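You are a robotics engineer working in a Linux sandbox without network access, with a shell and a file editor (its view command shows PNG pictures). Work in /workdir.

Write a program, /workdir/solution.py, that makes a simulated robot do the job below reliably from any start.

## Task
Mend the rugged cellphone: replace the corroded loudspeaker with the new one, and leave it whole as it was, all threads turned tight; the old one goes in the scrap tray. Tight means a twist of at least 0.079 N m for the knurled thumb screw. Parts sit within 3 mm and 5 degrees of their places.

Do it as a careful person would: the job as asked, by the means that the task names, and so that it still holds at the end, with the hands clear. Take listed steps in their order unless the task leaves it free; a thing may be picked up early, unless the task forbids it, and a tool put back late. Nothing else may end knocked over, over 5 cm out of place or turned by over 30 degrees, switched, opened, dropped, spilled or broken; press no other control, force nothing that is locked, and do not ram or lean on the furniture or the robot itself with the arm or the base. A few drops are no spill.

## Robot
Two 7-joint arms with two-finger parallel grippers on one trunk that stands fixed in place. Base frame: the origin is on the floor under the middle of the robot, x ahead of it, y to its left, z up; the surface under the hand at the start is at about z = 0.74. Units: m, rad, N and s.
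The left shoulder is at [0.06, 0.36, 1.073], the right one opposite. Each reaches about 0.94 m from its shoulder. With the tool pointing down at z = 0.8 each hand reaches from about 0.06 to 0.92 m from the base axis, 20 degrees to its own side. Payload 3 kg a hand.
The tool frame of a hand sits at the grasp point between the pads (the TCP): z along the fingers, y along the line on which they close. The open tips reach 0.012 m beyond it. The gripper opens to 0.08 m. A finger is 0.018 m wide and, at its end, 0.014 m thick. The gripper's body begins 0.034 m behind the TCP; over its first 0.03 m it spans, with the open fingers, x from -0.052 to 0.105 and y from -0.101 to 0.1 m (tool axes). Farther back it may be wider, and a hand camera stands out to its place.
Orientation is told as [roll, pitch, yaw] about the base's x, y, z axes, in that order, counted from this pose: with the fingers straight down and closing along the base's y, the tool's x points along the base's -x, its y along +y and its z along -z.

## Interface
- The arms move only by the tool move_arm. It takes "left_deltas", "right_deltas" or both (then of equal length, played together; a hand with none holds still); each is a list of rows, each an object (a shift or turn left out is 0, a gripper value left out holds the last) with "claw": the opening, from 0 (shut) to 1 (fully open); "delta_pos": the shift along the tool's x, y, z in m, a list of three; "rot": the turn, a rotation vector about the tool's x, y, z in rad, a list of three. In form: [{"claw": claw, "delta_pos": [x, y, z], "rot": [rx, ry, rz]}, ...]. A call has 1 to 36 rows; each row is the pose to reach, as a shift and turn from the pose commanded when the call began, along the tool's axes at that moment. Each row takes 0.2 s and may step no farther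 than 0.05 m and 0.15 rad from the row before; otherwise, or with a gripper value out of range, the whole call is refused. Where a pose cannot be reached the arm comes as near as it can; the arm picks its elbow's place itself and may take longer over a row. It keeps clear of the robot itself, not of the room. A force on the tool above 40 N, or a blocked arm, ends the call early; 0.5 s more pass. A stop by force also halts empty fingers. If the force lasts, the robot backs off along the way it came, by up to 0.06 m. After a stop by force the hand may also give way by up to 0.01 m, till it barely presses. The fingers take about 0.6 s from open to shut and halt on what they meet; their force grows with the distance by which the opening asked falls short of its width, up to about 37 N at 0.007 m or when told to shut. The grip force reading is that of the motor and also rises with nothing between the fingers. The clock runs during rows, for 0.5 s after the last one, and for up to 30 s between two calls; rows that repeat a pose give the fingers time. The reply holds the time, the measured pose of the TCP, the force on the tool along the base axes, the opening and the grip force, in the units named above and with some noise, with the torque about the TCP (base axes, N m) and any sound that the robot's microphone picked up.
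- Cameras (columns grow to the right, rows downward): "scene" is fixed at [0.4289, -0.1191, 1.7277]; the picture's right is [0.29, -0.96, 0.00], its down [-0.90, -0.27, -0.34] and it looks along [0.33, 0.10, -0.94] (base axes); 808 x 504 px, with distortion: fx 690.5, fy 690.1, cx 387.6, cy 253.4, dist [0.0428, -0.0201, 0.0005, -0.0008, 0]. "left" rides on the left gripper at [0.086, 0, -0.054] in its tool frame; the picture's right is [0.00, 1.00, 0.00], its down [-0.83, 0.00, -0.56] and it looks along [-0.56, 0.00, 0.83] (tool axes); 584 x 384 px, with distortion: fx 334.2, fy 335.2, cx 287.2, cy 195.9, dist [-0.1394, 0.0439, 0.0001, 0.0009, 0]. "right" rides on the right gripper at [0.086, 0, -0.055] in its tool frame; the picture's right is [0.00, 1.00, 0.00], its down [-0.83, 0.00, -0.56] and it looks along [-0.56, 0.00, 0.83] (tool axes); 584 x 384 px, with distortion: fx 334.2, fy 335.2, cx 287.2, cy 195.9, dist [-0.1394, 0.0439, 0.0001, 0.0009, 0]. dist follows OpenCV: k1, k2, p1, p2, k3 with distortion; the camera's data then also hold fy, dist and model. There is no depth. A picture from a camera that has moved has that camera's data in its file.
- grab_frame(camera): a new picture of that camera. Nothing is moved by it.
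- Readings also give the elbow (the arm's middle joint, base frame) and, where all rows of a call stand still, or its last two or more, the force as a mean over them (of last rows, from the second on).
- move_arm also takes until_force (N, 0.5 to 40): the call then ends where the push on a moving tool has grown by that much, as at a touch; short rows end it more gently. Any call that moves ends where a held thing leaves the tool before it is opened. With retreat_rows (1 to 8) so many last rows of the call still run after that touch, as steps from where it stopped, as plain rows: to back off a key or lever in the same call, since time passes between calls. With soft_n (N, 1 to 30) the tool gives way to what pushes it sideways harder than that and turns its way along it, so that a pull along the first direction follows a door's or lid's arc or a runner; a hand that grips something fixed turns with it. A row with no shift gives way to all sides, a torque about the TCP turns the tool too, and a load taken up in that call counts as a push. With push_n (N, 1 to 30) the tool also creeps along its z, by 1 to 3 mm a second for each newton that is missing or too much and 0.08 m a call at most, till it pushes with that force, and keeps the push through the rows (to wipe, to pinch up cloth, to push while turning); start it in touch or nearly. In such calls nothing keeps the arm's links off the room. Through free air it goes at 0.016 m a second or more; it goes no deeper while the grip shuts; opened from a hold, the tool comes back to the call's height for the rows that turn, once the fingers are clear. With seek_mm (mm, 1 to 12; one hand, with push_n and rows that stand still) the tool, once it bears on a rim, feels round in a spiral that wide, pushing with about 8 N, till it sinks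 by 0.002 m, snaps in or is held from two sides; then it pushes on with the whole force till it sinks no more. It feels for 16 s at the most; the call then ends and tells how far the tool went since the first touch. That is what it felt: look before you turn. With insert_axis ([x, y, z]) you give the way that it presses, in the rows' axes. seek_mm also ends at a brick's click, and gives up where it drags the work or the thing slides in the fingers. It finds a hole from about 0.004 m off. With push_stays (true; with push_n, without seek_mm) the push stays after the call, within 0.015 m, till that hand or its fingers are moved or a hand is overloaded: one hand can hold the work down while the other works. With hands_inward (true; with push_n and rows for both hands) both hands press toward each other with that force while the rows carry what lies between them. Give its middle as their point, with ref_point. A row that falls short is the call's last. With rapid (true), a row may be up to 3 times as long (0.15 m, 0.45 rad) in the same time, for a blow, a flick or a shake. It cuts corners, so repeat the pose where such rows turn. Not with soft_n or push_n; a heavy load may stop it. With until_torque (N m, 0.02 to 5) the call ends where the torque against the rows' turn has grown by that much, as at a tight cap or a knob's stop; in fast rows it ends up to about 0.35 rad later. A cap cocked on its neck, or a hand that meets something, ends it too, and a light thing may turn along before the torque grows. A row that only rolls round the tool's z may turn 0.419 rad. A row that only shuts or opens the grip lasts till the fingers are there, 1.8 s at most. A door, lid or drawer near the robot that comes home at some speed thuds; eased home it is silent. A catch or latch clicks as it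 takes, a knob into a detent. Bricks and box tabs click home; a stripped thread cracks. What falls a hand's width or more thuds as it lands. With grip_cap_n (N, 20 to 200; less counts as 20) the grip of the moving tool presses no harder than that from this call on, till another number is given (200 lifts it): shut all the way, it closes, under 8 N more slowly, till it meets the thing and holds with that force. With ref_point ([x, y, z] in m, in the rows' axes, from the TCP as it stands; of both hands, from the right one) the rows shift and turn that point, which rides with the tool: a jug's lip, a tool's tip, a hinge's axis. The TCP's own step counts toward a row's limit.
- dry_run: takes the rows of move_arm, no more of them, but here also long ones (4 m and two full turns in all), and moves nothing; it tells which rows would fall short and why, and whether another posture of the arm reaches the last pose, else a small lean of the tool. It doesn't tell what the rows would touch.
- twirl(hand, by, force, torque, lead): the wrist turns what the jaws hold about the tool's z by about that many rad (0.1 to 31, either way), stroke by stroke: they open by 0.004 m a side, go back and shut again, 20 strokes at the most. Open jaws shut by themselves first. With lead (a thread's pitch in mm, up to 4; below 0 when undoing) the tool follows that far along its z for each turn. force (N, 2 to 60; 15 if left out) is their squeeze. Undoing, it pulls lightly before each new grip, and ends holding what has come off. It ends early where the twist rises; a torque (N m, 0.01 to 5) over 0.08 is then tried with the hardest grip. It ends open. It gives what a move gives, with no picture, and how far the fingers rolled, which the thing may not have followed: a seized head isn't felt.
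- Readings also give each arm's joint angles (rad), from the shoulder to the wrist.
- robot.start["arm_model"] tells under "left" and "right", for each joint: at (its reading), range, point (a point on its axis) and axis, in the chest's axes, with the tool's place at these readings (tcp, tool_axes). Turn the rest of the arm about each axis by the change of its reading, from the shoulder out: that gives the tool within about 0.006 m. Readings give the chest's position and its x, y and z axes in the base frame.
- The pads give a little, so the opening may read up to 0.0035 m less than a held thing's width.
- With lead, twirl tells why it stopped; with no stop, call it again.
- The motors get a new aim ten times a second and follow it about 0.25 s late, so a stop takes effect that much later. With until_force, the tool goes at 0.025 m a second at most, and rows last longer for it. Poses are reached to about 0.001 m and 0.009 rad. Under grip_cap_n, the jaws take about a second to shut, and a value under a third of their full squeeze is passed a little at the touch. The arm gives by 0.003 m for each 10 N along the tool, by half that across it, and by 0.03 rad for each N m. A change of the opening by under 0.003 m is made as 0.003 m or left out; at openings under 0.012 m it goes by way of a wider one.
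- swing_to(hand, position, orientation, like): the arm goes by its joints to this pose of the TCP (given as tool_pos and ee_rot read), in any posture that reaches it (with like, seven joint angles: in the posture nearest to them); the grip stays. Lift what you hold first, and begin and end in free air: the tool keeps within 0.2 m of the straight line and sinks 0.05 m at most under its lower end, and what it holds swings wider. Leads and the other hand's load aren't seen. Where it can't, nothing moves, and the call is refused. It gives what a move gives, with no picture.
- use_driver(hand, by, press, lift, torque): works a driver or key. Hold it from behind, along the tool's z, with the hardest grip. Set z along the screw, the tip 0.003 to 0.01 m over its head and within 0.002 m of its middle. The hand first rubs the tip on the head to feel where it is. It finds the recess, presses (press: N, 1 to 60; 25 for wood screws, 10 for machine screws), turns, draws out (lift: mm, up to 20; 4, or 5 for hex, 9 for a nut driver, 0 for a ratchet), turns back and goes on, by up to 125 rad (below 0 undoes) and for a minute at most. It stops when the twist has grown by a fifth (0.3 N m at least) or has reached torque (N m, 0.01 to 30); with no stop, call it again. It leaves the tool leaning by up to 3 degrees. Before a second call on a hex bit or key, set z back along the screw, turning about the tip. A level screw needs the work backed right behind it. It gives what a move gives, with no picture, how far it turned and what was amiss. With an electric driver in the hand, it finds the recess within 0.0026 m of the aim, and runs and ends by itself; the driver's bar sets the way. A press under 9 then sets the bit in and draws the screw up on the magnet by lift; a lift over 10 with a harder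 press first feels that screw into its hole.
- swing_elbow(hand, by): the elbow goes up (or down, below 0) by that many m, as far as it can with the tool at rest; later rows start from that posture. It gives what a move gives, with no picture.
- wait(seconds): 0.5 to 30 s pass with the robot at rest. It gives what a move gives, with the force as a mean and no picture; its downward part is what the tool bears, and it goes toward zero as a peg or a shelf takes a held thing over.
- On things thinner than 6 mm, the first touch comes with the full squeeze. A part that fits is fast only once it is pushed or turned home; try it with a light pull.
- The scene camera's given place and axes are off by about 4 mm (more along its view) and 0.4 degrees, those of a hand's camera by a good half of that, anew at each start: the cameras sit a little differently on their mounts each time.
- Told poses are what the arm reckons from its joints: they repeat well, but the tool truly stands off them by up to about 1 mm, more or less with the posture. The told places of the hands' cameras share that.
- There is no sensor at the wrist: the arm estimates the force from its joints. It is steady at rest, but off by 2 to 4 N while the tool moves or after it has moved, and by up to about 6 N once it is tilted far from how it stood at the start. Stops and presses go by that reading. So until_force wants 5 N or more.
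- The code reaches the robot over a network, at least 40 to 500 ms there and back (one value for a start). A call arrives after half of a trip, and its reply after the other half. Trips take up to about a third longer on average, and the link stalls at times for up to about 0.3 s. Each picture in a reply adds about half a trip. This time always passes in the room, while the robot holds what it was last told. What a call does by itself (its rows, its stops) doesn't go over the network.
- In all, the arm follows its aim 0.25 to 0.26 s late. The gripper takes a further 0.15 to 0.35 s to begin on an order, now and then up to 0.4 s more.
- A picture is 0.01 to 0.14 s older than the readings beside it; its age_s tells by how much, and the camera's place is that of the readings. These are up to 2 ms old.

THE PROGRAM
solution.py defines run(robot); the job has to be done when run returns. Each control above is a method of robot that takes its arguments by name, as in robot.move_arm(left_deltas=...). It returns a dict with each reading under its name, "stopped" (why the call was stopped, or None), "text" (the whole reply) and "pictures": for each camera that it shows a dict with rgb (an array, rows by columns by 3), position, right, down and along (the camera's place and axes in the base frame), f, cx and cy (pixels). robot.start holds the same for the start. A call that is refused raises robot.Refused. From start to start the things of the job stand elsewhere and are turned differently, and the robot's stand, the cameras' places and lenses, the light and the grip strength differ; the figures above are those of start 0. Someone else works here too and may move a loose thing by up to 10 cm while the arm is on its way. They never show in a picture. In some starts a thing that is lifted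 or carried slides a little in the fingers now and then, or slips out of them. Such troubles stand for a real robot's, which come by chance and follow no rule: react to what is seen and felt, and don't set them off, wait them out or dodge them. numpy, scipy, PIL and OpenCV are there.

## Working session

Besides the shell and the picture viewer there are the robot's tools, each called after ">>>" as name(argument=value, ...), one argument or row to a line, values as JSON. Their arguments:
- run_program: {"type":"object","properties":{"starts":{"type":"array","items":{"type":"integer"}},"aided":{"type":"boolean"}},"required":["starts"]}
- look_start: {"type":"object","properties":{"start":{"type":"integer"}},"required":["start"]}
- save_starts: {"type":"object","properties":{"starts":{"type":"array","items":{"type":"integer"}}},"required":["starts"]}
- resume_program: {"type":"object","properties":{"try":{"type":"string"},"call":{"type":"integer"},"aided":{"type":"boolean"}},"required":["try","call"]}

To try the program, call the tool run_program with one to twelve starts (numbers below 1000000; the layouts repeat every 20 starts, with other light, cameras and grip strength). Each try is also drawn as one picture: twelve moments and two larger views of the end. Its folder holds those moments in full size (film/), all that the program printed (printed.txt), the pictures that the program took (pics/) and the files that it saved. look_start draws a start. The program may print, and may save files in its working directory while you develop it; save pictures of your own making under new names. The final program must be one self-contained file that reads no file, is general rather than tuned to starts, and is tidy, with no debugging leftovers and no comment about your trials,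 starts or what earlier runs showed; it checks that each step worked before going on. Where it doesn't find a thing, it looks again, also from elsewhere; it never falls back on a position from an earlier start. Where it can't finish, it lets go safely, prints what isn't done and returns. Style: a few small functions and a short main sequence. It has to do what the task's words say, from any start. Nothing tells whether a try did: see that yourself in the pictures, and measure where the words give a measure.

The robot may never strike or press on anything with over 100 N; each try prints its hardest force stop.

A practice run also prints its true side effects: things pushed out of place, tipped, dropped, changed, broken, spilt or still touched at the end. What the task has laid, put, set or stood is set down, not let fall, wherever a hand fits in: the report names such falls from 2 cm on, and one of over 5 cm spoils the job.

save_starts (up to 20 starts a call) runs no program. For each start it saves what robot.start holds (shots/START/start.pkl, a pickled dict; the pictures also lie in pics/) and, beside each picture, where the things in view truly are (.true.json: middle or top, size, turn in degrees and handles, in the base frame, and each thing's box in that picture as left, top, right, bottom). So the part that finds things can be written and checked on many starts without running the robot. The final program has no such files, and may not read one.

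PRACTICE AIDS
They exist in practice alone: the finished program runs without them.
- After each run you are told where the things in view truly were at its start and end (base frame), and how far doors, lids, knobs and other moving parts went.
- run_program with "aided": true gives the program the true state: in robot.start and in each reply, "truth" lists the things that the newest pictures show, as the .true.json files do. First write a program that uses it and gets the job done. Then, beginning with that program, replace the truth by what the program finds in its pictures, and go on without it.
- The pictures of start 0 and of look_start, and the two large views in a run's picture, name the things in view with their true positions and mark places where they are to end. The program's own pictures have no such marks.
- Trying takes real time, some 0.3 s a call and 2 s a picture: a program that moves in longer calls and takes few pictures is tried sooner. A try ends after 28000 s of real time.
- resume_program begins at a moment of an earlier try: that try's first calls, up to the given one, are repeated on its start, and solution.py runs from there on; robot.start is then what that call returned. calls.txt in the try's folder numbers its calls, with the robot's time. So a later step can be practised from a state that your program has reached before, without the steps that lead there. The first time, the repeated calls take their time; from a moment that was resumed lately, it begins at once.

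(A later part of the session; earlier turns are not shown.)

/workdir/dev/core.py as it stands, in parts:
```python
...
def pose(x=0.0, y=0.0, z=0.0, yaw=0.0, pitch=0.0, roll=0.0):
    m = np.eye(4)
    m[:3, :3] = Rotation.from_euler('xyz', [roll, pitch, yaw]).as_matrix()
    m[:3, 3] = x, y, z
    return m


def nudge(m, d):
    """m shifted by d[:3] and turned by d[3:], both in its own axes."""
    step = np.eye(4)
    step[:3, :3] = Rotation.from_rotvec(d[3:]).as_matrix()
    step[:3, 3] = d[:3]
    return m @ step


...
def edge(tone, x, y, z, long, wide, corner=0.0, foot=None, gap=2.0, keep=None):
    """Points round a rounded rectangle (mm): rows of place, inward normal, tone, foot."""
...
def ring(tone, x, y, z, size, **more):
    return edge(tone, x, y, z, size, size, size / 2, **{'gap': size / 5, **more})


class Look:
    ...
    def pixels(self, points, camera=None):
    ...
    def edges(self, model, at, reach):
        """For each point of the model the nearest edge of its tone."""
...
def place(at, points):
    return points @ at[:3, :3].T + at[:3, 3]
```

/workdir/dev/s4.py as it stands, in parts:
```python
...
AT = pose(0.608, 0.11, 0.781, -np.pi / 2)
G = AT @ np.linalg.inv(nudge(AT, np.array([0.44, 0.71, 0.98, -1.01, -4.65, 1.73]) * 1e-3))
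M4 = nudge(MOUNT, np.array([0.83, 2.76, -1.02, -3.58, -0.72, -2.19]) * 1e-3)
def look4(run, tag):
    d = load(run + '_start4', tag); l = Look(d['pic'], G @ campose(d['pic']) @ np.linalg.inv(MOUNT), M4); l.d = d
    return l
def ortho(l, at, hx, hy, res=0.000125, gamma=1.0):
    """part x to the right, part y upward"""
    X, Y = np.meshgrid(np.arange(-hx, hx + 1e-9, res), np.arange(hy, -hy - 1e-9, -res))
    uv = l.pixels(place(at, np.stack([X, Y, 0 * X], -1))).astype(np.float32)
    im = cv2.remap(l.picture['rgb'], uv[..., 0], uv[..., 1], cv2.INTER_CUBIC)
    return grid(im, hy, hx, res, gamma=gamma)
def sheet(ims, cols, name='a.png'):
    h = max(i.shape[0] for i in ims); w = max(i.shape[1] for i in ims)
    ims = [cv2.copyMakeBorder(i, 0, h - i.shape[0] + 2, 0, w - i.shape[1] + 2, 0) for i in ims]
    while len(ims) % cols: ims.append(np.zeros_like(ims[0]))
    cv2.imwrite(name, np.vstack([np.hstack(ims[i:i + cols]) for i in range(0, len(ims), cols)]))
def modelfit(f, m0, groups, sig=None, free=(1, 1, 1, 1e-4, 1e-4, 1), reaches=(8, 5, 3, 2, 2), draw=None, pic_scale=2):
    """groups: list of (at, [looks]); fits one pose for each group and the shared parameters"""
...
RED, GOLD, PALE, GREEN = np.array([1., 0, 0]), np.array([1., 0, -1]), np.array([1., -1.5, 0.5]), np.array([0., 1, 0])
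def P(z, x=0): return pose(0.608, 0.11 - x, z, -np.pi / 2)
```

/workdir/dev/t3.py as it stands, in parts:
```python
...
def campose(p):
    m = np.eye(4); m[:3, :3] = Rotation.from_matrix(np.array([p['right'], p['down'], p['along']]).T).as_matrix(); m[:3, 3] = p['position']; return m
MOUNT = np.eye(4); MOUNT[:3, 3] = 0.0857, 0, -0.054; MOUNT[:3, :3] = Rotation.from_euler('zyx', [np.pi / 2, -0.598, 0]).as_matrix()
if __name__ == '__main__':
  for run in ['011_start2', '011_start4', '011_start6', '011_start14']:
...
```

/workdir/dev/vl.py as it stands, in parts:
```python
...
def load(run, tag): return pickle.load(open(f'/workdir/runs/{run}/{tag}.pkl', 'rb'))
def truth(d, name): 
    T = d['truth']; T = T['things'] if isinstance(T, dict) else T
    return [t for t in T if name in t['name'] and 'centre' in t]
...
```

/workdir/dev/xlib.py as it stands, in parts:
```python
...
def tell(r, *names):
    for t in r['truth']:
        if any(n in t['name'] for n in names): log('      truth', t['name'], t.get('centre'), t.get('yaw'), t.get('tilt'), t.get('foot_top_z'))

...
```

>>> run_program(
  starts=[2,4,14],
  aided=true,
)

```text
start 2: the program ran to its end; ended at 92 s after 56 calls; force stops 0; side effects: none; picture: runs/014_start2/film.png
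truly, at the start (base frame, m): new loudspeaker middle [0.62, -0.175, 0.755], turned -82.0 degrees; yellow rear shell middle [0.558, 0.01, 0.771], turned -90.0 degrees; knurled thumb screw middle [0.558, 0.065, 0.782], turned -90.0 degrees; knurled thumb screw middle [0.558, -0.045, 0.782], turned -90.0 degrees; scrap tray top [0.488, -0.23, 0.744], turned -90.0 degrees; screw stand middle [0.638, 0.21, 0.746], turned -90.0 degrees; rugged cellphone middle [0.558, 0.01, 0.766], turned -90.0 degrees; leaflet middle [0.818, 0.089, 0.873], turned -79.0 degrees; scrap tray middle [0.488, -0.23, 0.751], turned -90.0 degrees; spare part rest middle [0.62, -0.175, 0.746], turned -82.0 degrees
truly, at the end (base frame, m): new loudspeaker middle [0.62, -0.175, 0.755], turned -82.0 degrees; yellow rear shell middle [0.558, 0.01, 0.771], turned -90.0 degrees; knurled thumb screw middle [0.558, 0.065, 0.782], turned -90.0 degrees; knurled thumb screw middle [0.558, -0.045, 0.782], turned -90.0 degrees; scrap tray top [0.488, -0.23, 0.744], turned -90.0 degrees; scrap tray middle [0.488, -0.23, 0.751], turned -90.0 degrees; screw stand middle [0.638, 0.21, 0.746], turned -90.0 degrees; spare part rest middle [0.62, -0.175, 0.746], turned -82.0 degrees; red clamp bar middle [0.568, 0.67, 0.757], turned -90.0 degrees; clamp rest middle [0.553, 0.67, 0.746], turned -90.0 degrees; pressure plate middle [0.643, 0.67, 0.757], turned -90.0 degrees

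start 4: the program ran to its end; ended at 87 s after 56 calls; force stops 0; side effects: none; picture: runs/014_start4/film.png
truly, at the start (base frame, m): new loudspeaker middle [0.694, -0.059, 0.755], turned -105.0 degrees; yellow rear shell middle [0.608, 0.11, 0.771], turned -90.0 degrees; knurled thumb screw middle [0.608, 0.165, 0.782], turned -90.0 degrees; knurled thumb screw middle [0.608, 0.055, 0.782], turned -90.0 degrees; scrap tray top [0.538, -0.13, 0.744], turned -90.0 degrees; rugged cellphone middle [0.608, 0.11, 0.766], turned -90.0 degrees; scrap tray middle [0.538, -0.13, 0.751], turned -90.0 degrees; screw stand middle [0.688, 0.31, 0.746], turned -90.0 degrees; spare part rest middle [0.694, -0.059, 0.746], turned -105.0 degrees; leaflet middle [0.897, 0.101, 0.873], turned -82.0 degrees
truly, at the end (base frame, m): new loudspeaker middle [0.694, -0.059, 0.755], turned -105.0 degrees; yellow rear shell middle [0.608, 0.11, 0.771], turned -90.0 degrees; knurled thumb screw middle [0.608, 0.165, 0.782], turned -90.0 degrees; knurled thumb screw middle [0.608, 0.055, 0.782], turned -90.0 degrees; scrap tray top [0.538, -0.13, 0.744], turned -90.0 degrees; screw stand middle [0.688, 0.31, 0.746], turned -90.0 degrees; scrap tray middle [0.538, -0.13, 0.751], turned -90.0 degrees; module board middle [0.603, -0.675, 0.746], turned -90.0 degrees; rugged cellphone middle [0.608, 0.11, 0.766], turned -90.0 degrees

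start 14: the program ran to its end; ended at 82 s after 56 calls; force stops 0; side effects: none; picture: runs/014_start14/film.png
truly, at the start (base frame, m): new loudspeaker middle [0.753, -0.029, 0.755], turned -109.0 degrees; yellow rear shell middle [0.608, 0.06, 0.771], turned -90.0 degrees; knurled thumb screw middle [0.608, 0.115, 0.782], turned -90.0 degrees; knurled thumb screw middle [0.608, 0.005, 0.782], turned -90.0 degrees; scrap tray top [0.56, -0.104, 0.744], turned -170.0 degrees; scrap tray middle [0.56, -0.104, 0.751], turned -170.0 degrees; rugged cellphone middle [0.608, 0.06, 0.766], turned -90.0 degrees; screw stand middle [0.688, 0.26, 0.746], turned -90.0 degrees; spare part rest middle [0.753, -0.029, 0.746], turned -109.0 degrees
truly, at the end (base frame, m): new loudspeaker middle [0.753, -0.029, 0.755], turned -109.0 degrees; yellow rear shell middle [0.608, 0.06, 0.771], turned -90.0 degrees; knurled thumb screw middle [0.608, 0.115, 0.782], turned -90.0 degrees; knurled thumb screw middle [0.608, 0.005, 0.782], turned -90.0 degrees; scrap tray top [0.56, -0.104, 0.744], turned -170.0 degrees; screw stand middle [0.688, 0.26, 0.746], turned -90.0 degrees; scrap tray middle [0.56, -0.104, 0.751], turned -170.0 degrees; module board middle [0.603, -0.725, 0.746], turned -90.0 degrees; rugged cellphone middle [0.608, 0.06, 0.766], turned -90.0 degrees
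```

```bash
cd /workdir/dev; cat > t6.py <<'E'
from s4 import *
SHELL = np.vstack([edge(-RED, -6, 0, 0, 33.9, 39.9, 4), ring(-RED, -35.05, 0, 0, 10.7)] + [edge(-RED, 29 + 4 * k, 0, 0, 1.65, 22, gap=3.1) for k in range(-2, 3)])
def tool(d):
    t = np.eye(4); t[:3, :3] = d['R']; t[:3, 3] = d['p']; return t
def calib(L, at0, zs=1e-4, ts=1e-4):
    x = np.zeros(12)
    for it, reach in enumerate([14, 10, 6, 3, 2, 2]):
        M = SHELL if it > 2 else SHELL[:75]
        for l in L: l.camera = l.tool @ nudge(MOUNT, x[6:])
        E = [l.edges(M, nudge(at0, x[:6]), reach) for l in L]
        def res(x, split=False):
            r = [np.sum((l.pixels(place(nudge(at0, x[:6]), e[0]), l.tool @ nudge(MOUNT, x[6:])) - e[1]) * e[2], 1) for l, e in zip(L, E)]
            return r if split else np.concatenate(r + [x / [1, 1, zs, ts, ts, 1, 0.01, 0.01, 0.01, 0.003, 0.003, 0.003]])
        x = least_squares(res, x, loss='cauchy', f_scale=max(0.5, reach / 4), x_scale=1e-3).x
    return x, res(x, True)
def per_view(L, at, mount):
    out = []
    for l in L:
        l.camera = l.tool @ mount; y = np.zeros(6)
        for reach in (4, 2):
            e = l.edges(SHELL[:75], nudge(at, y), reach)
            y = least_squares(lambda y: np.r_[np.sum((l.pixels(place(nudge(at, y), e[0])) - e[1]) * e[2], 1), y / [1, 1, 1e-6, 1e-5, 1e-5, 1]], y, loss='cauchy', f_scale=0.5, x_scale=1e-3).x
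        out.append(np.round(y[[0, 1]] * 1000, 1).tolist())
    return out
if __name__ == '__main__':
  for run in ['014_start2', '014_start4', '014_start14']:
    for h in 'lr':
      for mode in 'AB':
        D = [load(run, f'{h}{k}') for k in range(13)]
        c = truth(D[0], 'shell')[0]['centre']
        L = [Look(d['pic'], tool(d) if mode == 'B' else campose(d['pic']) @ np.linalg.inv(MOUNT), MOUNT) for d in D]
        at0 = pose(c[0], c[1], 0.781, -np.pi / 2)
        x, r = calib(L, at0, 1e-2, 3e-3)
        print(mode, run, h, 'shell', np.round(x[:6] * 1000, 1), 'mount', np.round(x[6:] * 1000, 1), 'rms', [round(float(np.sqrt(np.mean(q ** 2))), 1) for q in r])
        print('    ', str(per_view(L, nudge(at0, x[:6]), nudge(MOUNT, x[6:]))).replace(',', ''))
E
python3 t6.py
```

```text
A 014_start2 l shell [-1.6 -0.2 -1.5  3.6  2.5 -0. ] mount [-1.4  0.3  4.5 -2.1  1.2  4.3] rms [0.3, 0.3, 0.2, 0.5, 0.3, 0.5, 0.6, 0.3, 0.2, 0.3, 0.5, 0.6, 0.3]
     [[-0.0 0.3] [0.1 -0.0] [-0.1 -0.0] [0.1 -0.1] [-0.1 -0.0] [0.2 0.2] [0.1 0.2] [0.0 -0.1] [-0.0 -0.0] [0.0 0.0] [-0.2 0.1] [0.1 -0.2] [-0.1 -0.0]]
B 014_start2 l shell [-0.4 -0.4 -0.1 -0.   0.1  1.9] mount [-1.9  0.9  3.9 -0.7  5.1  3.2] rms [0.3, 0.4, 0.4, 0.3, 0.3, 0.3, 0.4, 0.2, 0.6, 0.3, 0.4, 0.7, 0.3]
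     [[0.0 -0.2] [-0.0 -0.1] [-0.2 -0.0] [0.0 -0.0] [0.2 -0.1] [0.1 0.1] [0.1 0.2] [0.1 0.1] [0.3 -0.0] [0.0 -0.0] [-0.2 -0.0] [0.0 0.3] [0.2 -0.0]]
A 014_start2 r shell [-0.4  0.5  0.4  4.   1.7  0.5] mount [ 0.8 -0.8 -3.9 -0.1  0.8 -1. ] rms [0.2, 0.5, 0.3, 0.3, 0.4, 0.2, 0.3, 0.4, 0.3, 0.9, 0.4, 1.0, 0.4]
     [[0.0 0.2] [0.1 -0.0] [0.1 0.1] [0.0 0.1] [0.1 0.3] [0.1 0.1] [-0.1 0.1] [-0.1 -0.3] [0.1 -0.0] [0.1 -0.5] [-0.2 -0.2] [-0.0 -0.6] [0.0 -0.3]]
B 014_start2 r shell [-0.1  0.1 -0.1  2.6  1.  -0.3] mount [ 0.2 -1.3 -3.4 -2.3  3.3  0.1] rms [0.6, 0.4, 0.3, 0.4, 0.3, 0.4, 0.4, 0.3, 0.4, 0.4, 0.3, 0.4, 0.3]
     [[0.1 0.6] [0.2 0.1] [0.0 0.0] [0.0 0.2] [-0.1 0.2] [-0.1 -0.3] [-0.3 -0.2] [0.1 0.0] [-0.1 -0.0] [0.2 -0.0] [0.0 -0.1] [0.0 -0.1] [0.1 -0.1]]
A 014_start4 l shell [ 0.6  0.7 -0.5 -0.9 -1.5  2.4] mount [ 0.8  2.8  0.1  1.2 -1.7 -3.2] rms [0.3, 0.2, 0.2, 0.3, 0.4, 0.2, 0.3, 0.1, 0.2, 0.2, 0.3, 0.3, 0.1]
     [[0.0 -0.3] [-0.0 0.1] [0.1 -0.0] [0.1 -0.1] [0.0 -0.4] [0.1 0.0] [-0.1 0.1] [0.1 0.0] [-0.1 0.0] [-0.1 -0.0] [0.1 0.2] [0.1 0.0] [0.0 -0.0]]
B 014_start4 l shell [ 0.  -0.2  0.8 -0.3 -3.1 -2.7] mount [ 0.7  3.1 -0.5  1.  -1.   1.2] rms [0.4, 0.4, 0.2, 0.4, 0.2, 0.3, 0.3, 0.2, 0.3, 0.4, 0.2, 0.3, 0.4]
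     [[-0.1 -0.1] [0.1 -0.2] [0.1 0.0] [-0.1 0.1] [0.0 -0.2] [-0.1 -0.1] [0.1 0.1] [0.1 -0.1] [0.1 0.0] [0.2 0.1] [-0.1 -0.1] [0.1 -0.0] [-0.0 0.1]]
A 014_start4 r shell [ 0.1  0.4 -0.7 -3.3 -0.7  3.6] mount [ 0.7 -1.3  5.4  1.1 -6.  -2.1] rms [0.3, 0.9, 0.2, 0.4, 0.5, 0.3, 0.6, 0.4, 0.3, 0.6, 0.4, 0.3, 0.3]
     [[-0.1 0.2] [-0.4 0.3] [0.0 -0.1] [-0.1 -0.0] [-0.2 -0.3] [0.0 -0.1] [0.4 0.2] [0.3 -0.0] [0.1 -0.0] [0.2 0.0] [0.0 0.0] [0.1 -0.0] [-0.1 0.0]]
B 014_start4 r shell [ 0.1  0.2 -0.3 -1.4 -0.6 -3.6] mount [ 0.9 -1.   4.7  1.3 -5.7  5.1] rms [0.5, 1.3, 0.4, 0.7, 0.3, 0.6, 0.3, 0.3, 0.4, 0.3, 0.3, 0.9, 0.2]
     [[-0.2 0.4] [-0.6 0.3] [-0.2 -0.0] [-0.3 0.1] [-0.1 -0.2] [0.4 0.1] [0.1 0.1] [0.1 -0.0] [0.2 -0.0] [-0.0 0.0] [0.0 -0.1] [0.0 -0.4] [0.1 0.0]]
A 014_start14 l shell [-1.1 -0.  -0.9 -0.6  3.3 -1.4] mount [ 3.5 -2.7 -0.9 -3.3  1.1 -0.9] rms [0.2, 0.8, 0.4, 0.3, 0.2, 0.3, 0.3, 0.2, 0.1, 0.4, 0.2, 0.4, 0.3]
     [[0.1 0.1] [0.3 0.2] [-0.2 -0.1] [-0.1 -0.1] [0.1 0.0] [0.1 0.1] [-0.0 0.0] [0.1 -0.0] [-0.0 0.0] [-0.0 0.1] [0.1 -0.0] [-0.0 -0.1] [-0.1 0.1]]
B 014_start14 l shell [-0.1 -0.  -0.4 -0.5  0.4  0. ] mount [ 3.5 -2.6 -1.1 -2.5  0.5 -1.5] rms [0.2, 0.8, 0.3, 0.4, 0.2, 0.5, 0.3, 0.2, 0.2, 0.3, 0.3, 0.4, 0.3]
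     [[0.1 -0.0] [0.4 0.1] [-0.1 -0.1] [-0.1 0.0] [0.0 0.1] [0.3 0.1] [-0.0 0.1] [0.1 0.1] [0.1 0.0] [0.1 0.1] [-0.1 -0.1] [-0.0 -0.0] [-0.0 -0.1]]
A 014_start14 r shell [-0.2  0.3 -0.4 -0.1  1.3  0.4] mount [-0.3 -3.1  4.8  1.3  1.7  2.1] rms [0.3, 0.7, 0.5, 0.2, 0.3, 0.4, 0.2, 0.2, 0.2, 0.3, 0.4, 0.2, 0.1]
     [[0.1 0.1] [0.3 -0.1] [0.3 0.0] [-0.1 0.0] [0.2 0.2] [-0.1 0.1] [-0.0 0.1] [0.1 0.0] [-0.1 0.0] [-0.0 -0.1] [-0.1 -0.2] [-0.0 -0.0] [0.0 0.0]]
B 014_start14 r shell [ 0.1  0.2 -0.1 -1.2  0.1 -0.3] mount [-0.1 -2.7  4.3  2.1 -1.4  3.1] rms [0.3, 0.3, 0.2, 0.3, 0.3, 0.2, 0.3, 0.5, 0.2, 0.2, 0.3, 0.3, 0.2]
     [[0.1 -0.1] [0.0 0.2] [0.1 -0.0] [-0.1 -0.0] [-0.1 0.0] [-0.0 -0.0] [0.2 0.0] [0.3 0.1] [-0.0 0.0] [0.0 -0.1] [-0.0 0.2] [0.1 -0.1] [0.0 0.0]]
```

```bash
cd /workdir/dev; sed -i 's/\[0.44, 0.71, 0.98, -1.01, -4.65, 1.73\]/[0.6, 0.7, -0.5, -0.9, -1.5, 2.4]/; s/\[0.83, 2.76, -1.02, -3.58, -0.72, -2.19\]/[0.8, 2.8, 0.1, 1.2, -1.7, -3.2]/' s4.py; cat > t5.py <<'E'
from s4 import *
def posts(m): return np.vstack([ring(s * RED, x * m[0], 0, 0, d) for x in (-1, 1) for s, d in ((1, m[1]), (-1, m[2]))])
print('posts'); modelfit(posts, [55, 9, 4.5], [(P(0.779), [look4('004', t) for t in ('b0', 'b1', 'b2', 'b4')] + [look4('005', t) for t in ('b0', 'b1', 'c0', 'c2')])])
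def batt(m):
    lx, ll, lw, cx, cl, cw, cp, W = m
    return np.vstack([edge(RED, lx, 0, 0, ll, lw)] + [edge(GOLD, cx, cp * k, 0, cl, cw) for k in (-1, 0, 1)])
print('battery'); modelfit(batt, [4.2, 44, 35.2, -24, 6, 5, 8, 38], [(P(0.779), [look4('004', t) for t in ('b0', 'b1', 'b2', 'b3', 'b4')] + [look4('005', 'a0')])], sig=[1e-3] + [3] * 7)
def frame(m):
    L, W, th, hx, hd, px, py, sx, sp, sw, sl, gx, gl, gw, gz = m
    return np.vstack([edge(RED, 0, 0, 0, L, W, foot=-th, keep=lambda u, v: abs(u) > 33 or abs(u) < 12), ring(-RED, hx, 0, 0, hd)] + [edge(-RED, sx + sp * k, 0, 0, sw, sl, gap=3.1) for k in (-1, 0, 1)] + [edge(GOLD, gx, 0, gz, gl, gw, foot=0, keep=lambda u, v: u < -31.5)])
print('frame'); modelfit(frame, [94, 46, 2, -41, 4.4, 42, 16, 34.2, 2.5, 1.1, 18, -32, 5, 24, 4.5], [(P(0.7705), [look4('004', t) for t in ('b1', 'b4')] + [look4('005', t) for t in ('b0', 'b1', 'b2', 'b3')])], draw='b.png')
for t in ('a3',): print(t, [(x['name'], x['centre'], x['yaw']) for x in truth(look4('005', t).d, '')])
for t in ('b5', 'b4'): print(t, [(x['name'], x['centre'], x['yaw'], x['size'], x['foot_top_z']) for x in truth(look4('005', t).d, '')])
def Q(x, y, z, yaw): return pose(x, y, z, np.radians(yaw))
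ims = [ortho(look4('006', 'c0'), Q(0.694, -0.059, 0.759, -105), 0.02, 0.02, 0.0001), ortho(look4('006', 'c5'), P(0.768, 0.027), 0.02, 0.02, 0.0001), ortho(look4('005', 'c1'), P(0.768, 0.027), 0.02, 0.02, 0.0001), ortho(look4('005', 'c2'), P(0.768, 0.027), 0.02, 0.02, 0.0001),
   ortho(look4('006', 'b1'), P(0.761, 0.027), 0.02, 0.02, 0.0001, 0.6), ortho(look4('006', 'b2'), P(0.761, 0.027), 0.02, 0.02, 0.0001, 0.6), ortho(look4('006', 'b0'), P(0.761, 0.027), 0.02, 0.02, 0.0001, 0.6), ortho(look4('006', 'b1'), P(0.765, 0.027), 0.02, 0.02, 0.0001, 0.5),
   ortho(look4('007', 'b1'), Q(0.688, 0.31, 0.743, -90), 0.05, 0.025, 0.00025, 0.4), ortho(look4('007', 'b1'), Q(0.688, 0.335, 0.753, -90), 0.02, 0.02, 0.0001, 0.4), ortho(look4('007', 'a0'), Q(0.688, 0.335, 0.763, -90), 0.02, 0.02, 0.0001, 0.7), ortho(look4('003', 'c1'), P(0.781, 0.055), 0.02, 0.02, 0.0001, 0.7)]
sheet(ims, 4)
E
python3 t5.py
```

```text
posts
params [55.05  9.4   3.9 ]
  at [607.78 110.45 778.64] [  0.    -0.   -90.06]
  inliers ['42/64', '25/64', '21/64', '29/62', '35/64', '24/64', '25/64', '23/64']
battery
params [  4.2   44.33  35.36 -23.69   5.75   5.16   8.05  38.  ]
  at [607.28 111.13 778.18] [ -0.     0.   -89.93]
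  inliers ['112/116', '43/116', '92/106', '116/116', '53/116', '62/116']
frame
params [ 95.11  47.2    1.59 -40.49   4.56  42.    16.    34.8    2.51   1.12  18.   -30.85   4.68  23.62   6.02]
  at [608.3  110.17 769.99] [  0.     0.01 -89.91]
  inliers ['62/166', '71/166', '89/166', '142/166', '114/166', '58/142']
a3 [('new loudspeaker', [0.694, -0.059, 0.755], -105.0), ('grey inner frame', [0.609, 0.11, 0.771], -90.0), ('blue battery', [0.498, 0.131, 0.744], -90.0), ('yellow rear shell', [0.509, 0.28, 0.75], -90.0), ('rugged cellphone', [0.608, 0.11, 0.766], -90.0), ('scrap tray', [0.538, -0.13, 0.751], -90.0), ('spare part rest', [0.694, -0.059, 0.746], -105.0), ('leaflet', [0.897, 0.101, 0.873], -82.0)]
b5 [('new loudspeaker', [0.694, -0.059, 0.755], -105.0, [0.02, 0.028, 0.007], [0.752, 0.759]), ('grey inner frame', [0.599, 0.301, 0.743], -90.0, [0.095, 0.047, 0.006], [0.74, 0.746]), ('blue battery', [0.498, 0.131, 0.744], -90.0, [0.054, 0.038, 0.008], [0.74, 0.748]), ('yellow rear shell', [0.509, 0.28, 0.75], -90.0, [0.128, 0.058, 0.02], [0.74, 0.76]), ('knurled thumb screw', [0.687, 0.334, 0.753], -99.0, [0.016, 0.016, 0.018], [0.744, 0.763]), ('knurled thumb screw', [0.687, 0.286, 0.753], -104.0, [0.016, 0.016, 0.018], [0.744, 0.763]), ('screw stand', [0.687, 0.31, 0.746], -90.0, [0.09, 0.036, 0.013], [0.74, 0.753]), ('rugged cellphone', [0.608, 0.11, 0.766], -90.0, [0.128, 0.058, 0.027], [0.752, 0.779]), ('scrap tray', [0.538, -0.13, 0.751], -90.0, [0.11, 0.085, 0.022], [0.74, 0.762]), ('spare part rest', [0.694, -0.059, 0.746], -105.0, [0.07, 0.07, 0.012], [0.74, 0.752]), ('leaflet', [0.897, 0.101, 0.873], -82.0, [0.42, 0.193, 0.265], [0.74, 1.005])]
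b4 [('new loudspeaker', [0.694, -0.059, 0.755], -105.0, [0.02, 0.028, 0.007], [0.752, 0.759]), ('grey inner frame', [0.608, 0.111, 0.831], -90.0, [0.095, 0.047, 0.006], [0.828, 0.834]), ('blue battery', [0.498, 0.131, 0.744], -90.0, [0.054, 0.038, 0.008], [0.74, 0.748]), ('yellow rear shell', [0.509, 0.28, 0.75], -90.0, [0.128, 0.058, 0.02], [0.74, 0.76]), ('rugged cellphone', [0.608, 0.11, 0.766], -90.0, [0.128, 0.058, 0.027], [0.752, 0.779]), ('spare part rest', [0.694, -0.059, 0.746], -105.0, [0.07, 0.07, 0.012], [0.74, 0.752]), ('scrap tray', [0.538, -0.13, 0.751], -90.0, [0.11, 0.085, 0.022], [0.74, 0.762]), ('leaflet', [0.897, 0.101, 0.873], -82.0, [0.42, 0.193, 0.265], [0.74, 1.005])]
```

View /workdir/dev/a.png

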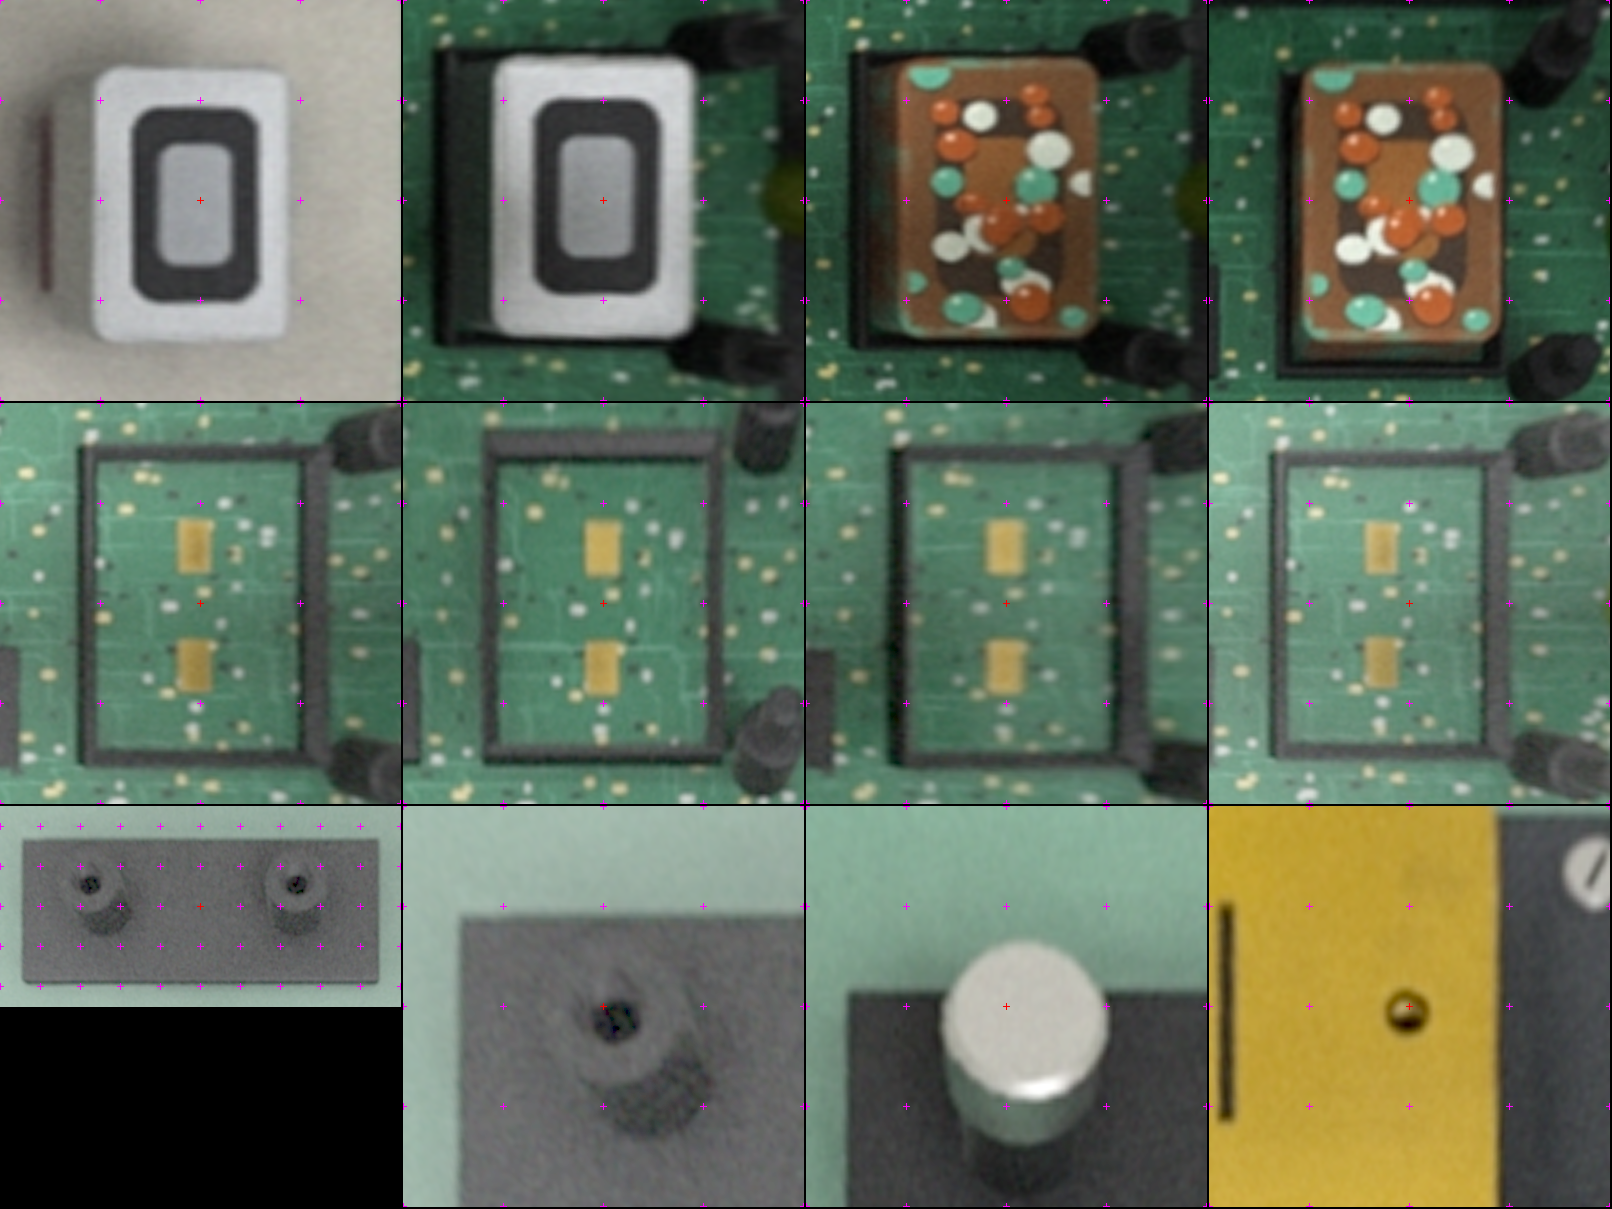

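```bash
cd /workdir; python3 - <<'E'
import json,glob,pickle,numpy as np
for s in range(20):
    T={}
    for f in glob.glob(f'shots/{s}/pics/*.true.json'):
        for t in json.load(open(f))['things']:
            if 'centre' in t: T[t['name']]=t
    st=pickle.load(open(f'shots/{s}/start.pkl','rb'))
    def d(n,off=(0,0)):
        if n not in T: return '   ?    ?  '
        c=np.array(T[n]['centre'][:2])+off
        return '%.3f %.3f'%(np.linalg.norm(c-[.06,.36]),np.linalg.norm(c-[.06,-.36]))
    lf=T.get('leaflet'); gap=''
    if lf:
        y=np.radians(lf['yaw']); n=np.array([-np.sin(y),np.cos(y)]); a=np.array([np.cos(y),np.sin(y)])
        for k in ('yellow rear shell','new loudspeaker','screw stand','scrap tray'):
            if k in T:
                v=np.array(T[k]['centre'][:2])-lf['centre'][:2]
                gap+=' %.3f/%+.2f'%(-v@n-lf['size'][1]/2,abs(v@a)-lf['size'][0]/2)
    print(s,T['yellow rear shell']['centre'][:2],'pocket',d('yellow rear shell',(0,-.027)),'new',d('new loudspeaker'),T['new loudspeaker']['yaw'],'tray',d('scrap tray'),'stand',d('screw stand'),'leaflet',gap, st['chest position'])
E
```

```text
0 [0.708, 0.01] pocket 0.750 0.733 new 0.942 0.756 -98.0 tray 0.826 0.592 stand 0.743 0.925 leaflet  0.140/-0.11 0.029/+0.11 0.074/-0.10 0.193/+0.13 [0.0002, 0.0001, 1.0733]
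1 [0.658, 0.11] pocket 0.659 0.744 new 0.816 0.657 -75.0 tray 0.695 0.638 stand 0.680 0.953 leaflet  [-0.0002, 0.0, 1.0729]
2 [0.558, 0.01] pocket 0.625 0.605 new 0.774 0.590 -82.0 tray 0.729 0.447 stand 0.597 0.812 leaflet  0.174/-0.18 0.148/+0.01 0.057/-0.06 0.288/+0.04 [0.0, -0.0001, 1.073]
3 [0.608, 0.16] pocket 0.593 0.737 new 0.762 0.633 -96.0 tray 0.610 0.604 stand 0.628 0.955 leaflet  0.161/-0.05 0.181/-0.09 0.041/+0.13 0.253/-0.20 [-0.0001, -0.0, 1.0729]
4 [0.608, 0.11] pocket 0.614 0.705 new 0.760 0.702 -105.0 tray 0.685 0.530 stand 0.630 0.918 leaflet  0.188/-0.16 0.127/-0.08 0.081/+0.03 0.291/-0.03 [0.0001, -0.0, 1.0731]
5 [0.658, 0.06] pocket 0.682 0.716 new 0.714 0.636 -86.0 tray 0.755 0.558 stand 0.685 0.919 leaflet  [-0.0, -0.0, 1.0729]
6 [0.608, 0.11] pocket 0.614 0.705 new 0.731 0.682 -55.0 tray 0.621 0.577 stand 0.630 0.918 leaflet  0.177/-0.19 0.108/-0.04 0.111/-0.02 0.237/-0.04 [0.0001, -0.0001, 1.0731]
7 [0.558, 0.11] pocket 0.570 0.667 new 0.710 0.491 -75.0 tray 0.610 0.550 stand 0.580 0.885 leaflet  0.190/-0.14 0.148/+0.15 0.168/-0.06 0.190/+0.02 [-0.0001, -0.0001, 1.0729]
8 [0.608, 0.06] pocket 0.638 0.674 new 0.739 0.629 -95.0 tray 0.721 0.511 stand 0.636 0.882 leaflet  [-0.0002, -0.0, 1.0729]
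9 [0.608, 0.06] pocket 0.638 0.674 new 0.841 0.663 -89.0 tray 0.708 0.570 stand 0.636 0.882 leaflet  0.184/-0.16 0.114/+0.10 0.087/-0.07 0.230/+0.02 [-0.0, -0.0001, 1.0731]
10 [0.608, 0.11] pocket 0.614 0.705 new 0.792 0.769 -57.0 tray 0.685 0.530 stand 0.630 0.918 leaflet  [-0.0001, 0.0001, 1.073]
11 [0.758, 0.06] pocket 0.771 0.801 new 0.947 0.811 -124.0 tray 0.828 0.653 stand 0.784 0.995 leaflet  [0.0003, 0.0, 1.0731]
12 [0.658, 0.06] pocket 0.682 0.716 new 0.855 0.651 -61.0 tray 0.755 0.558 stand 0.685 0.919 leaflet  [-0.0001, 0.0001, 1.0731]
13 [0.608, 0.11] pocket 0.614 0.705 new 0.800 0.672 -94.0 tray 0.662 0.578 stand 0.630 0.918 leaflet  0.170/-0.09 0.134/-0.08 0.054/+0.09 0.251/-0.16 [0.0001, 0.0, 1.0729]
14 [0.608, 0.06] pocket 0.638 0.674 new 0.795 0.768 -109.0 tray 0.682 0.562 stand 0.636 0.882 leaflet  [0.0, -0.0001, 1.073]
15 [0.658, 0.21] pocket 0.624 0.808 new 0.730 0.776 -85.0 tray 0.638 0.684 stand 0.680 1.026 leaflet  [-0.0, 0.0001, 1.0731]
16 [0.658, 0.06] pocket 0.682 0.716 new 0.794 0.735 -85.0 tray 0.755 0.558 stand 0.685 0.919 leaflet  [-0.0001, -0.0, 1.0729]
17 [0.608, 0.11] pocket 0.614 0.705 new 0.772 0.608 -89.0 tray 0.685 0.530 stand 0.630 0.918 leaflet  0.162/-0.10 0.090/+0.16 0.118/-0.11 0.189/+0.15 [0.0001, 0.0, 1.0729]
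18 [0.708, 0.16] pocket 0.687 0.814 new 0.793 0.825 -95.0 tray 0.702 0.714 stand    ?    ?   leaflet  [0.0001, -0.0, 1.073]
19 [0.608, 0.06] pocket 0.638 0.674 new 0.752 0.691 -84.0 tray 0.700 0.560 stand 0.636 0.882 leaflet  0.230/-0.19 0.144/-0.12 0.167/+0.02 0.255/-0.05 [0.0001, 0.0001, 1.0731]
```

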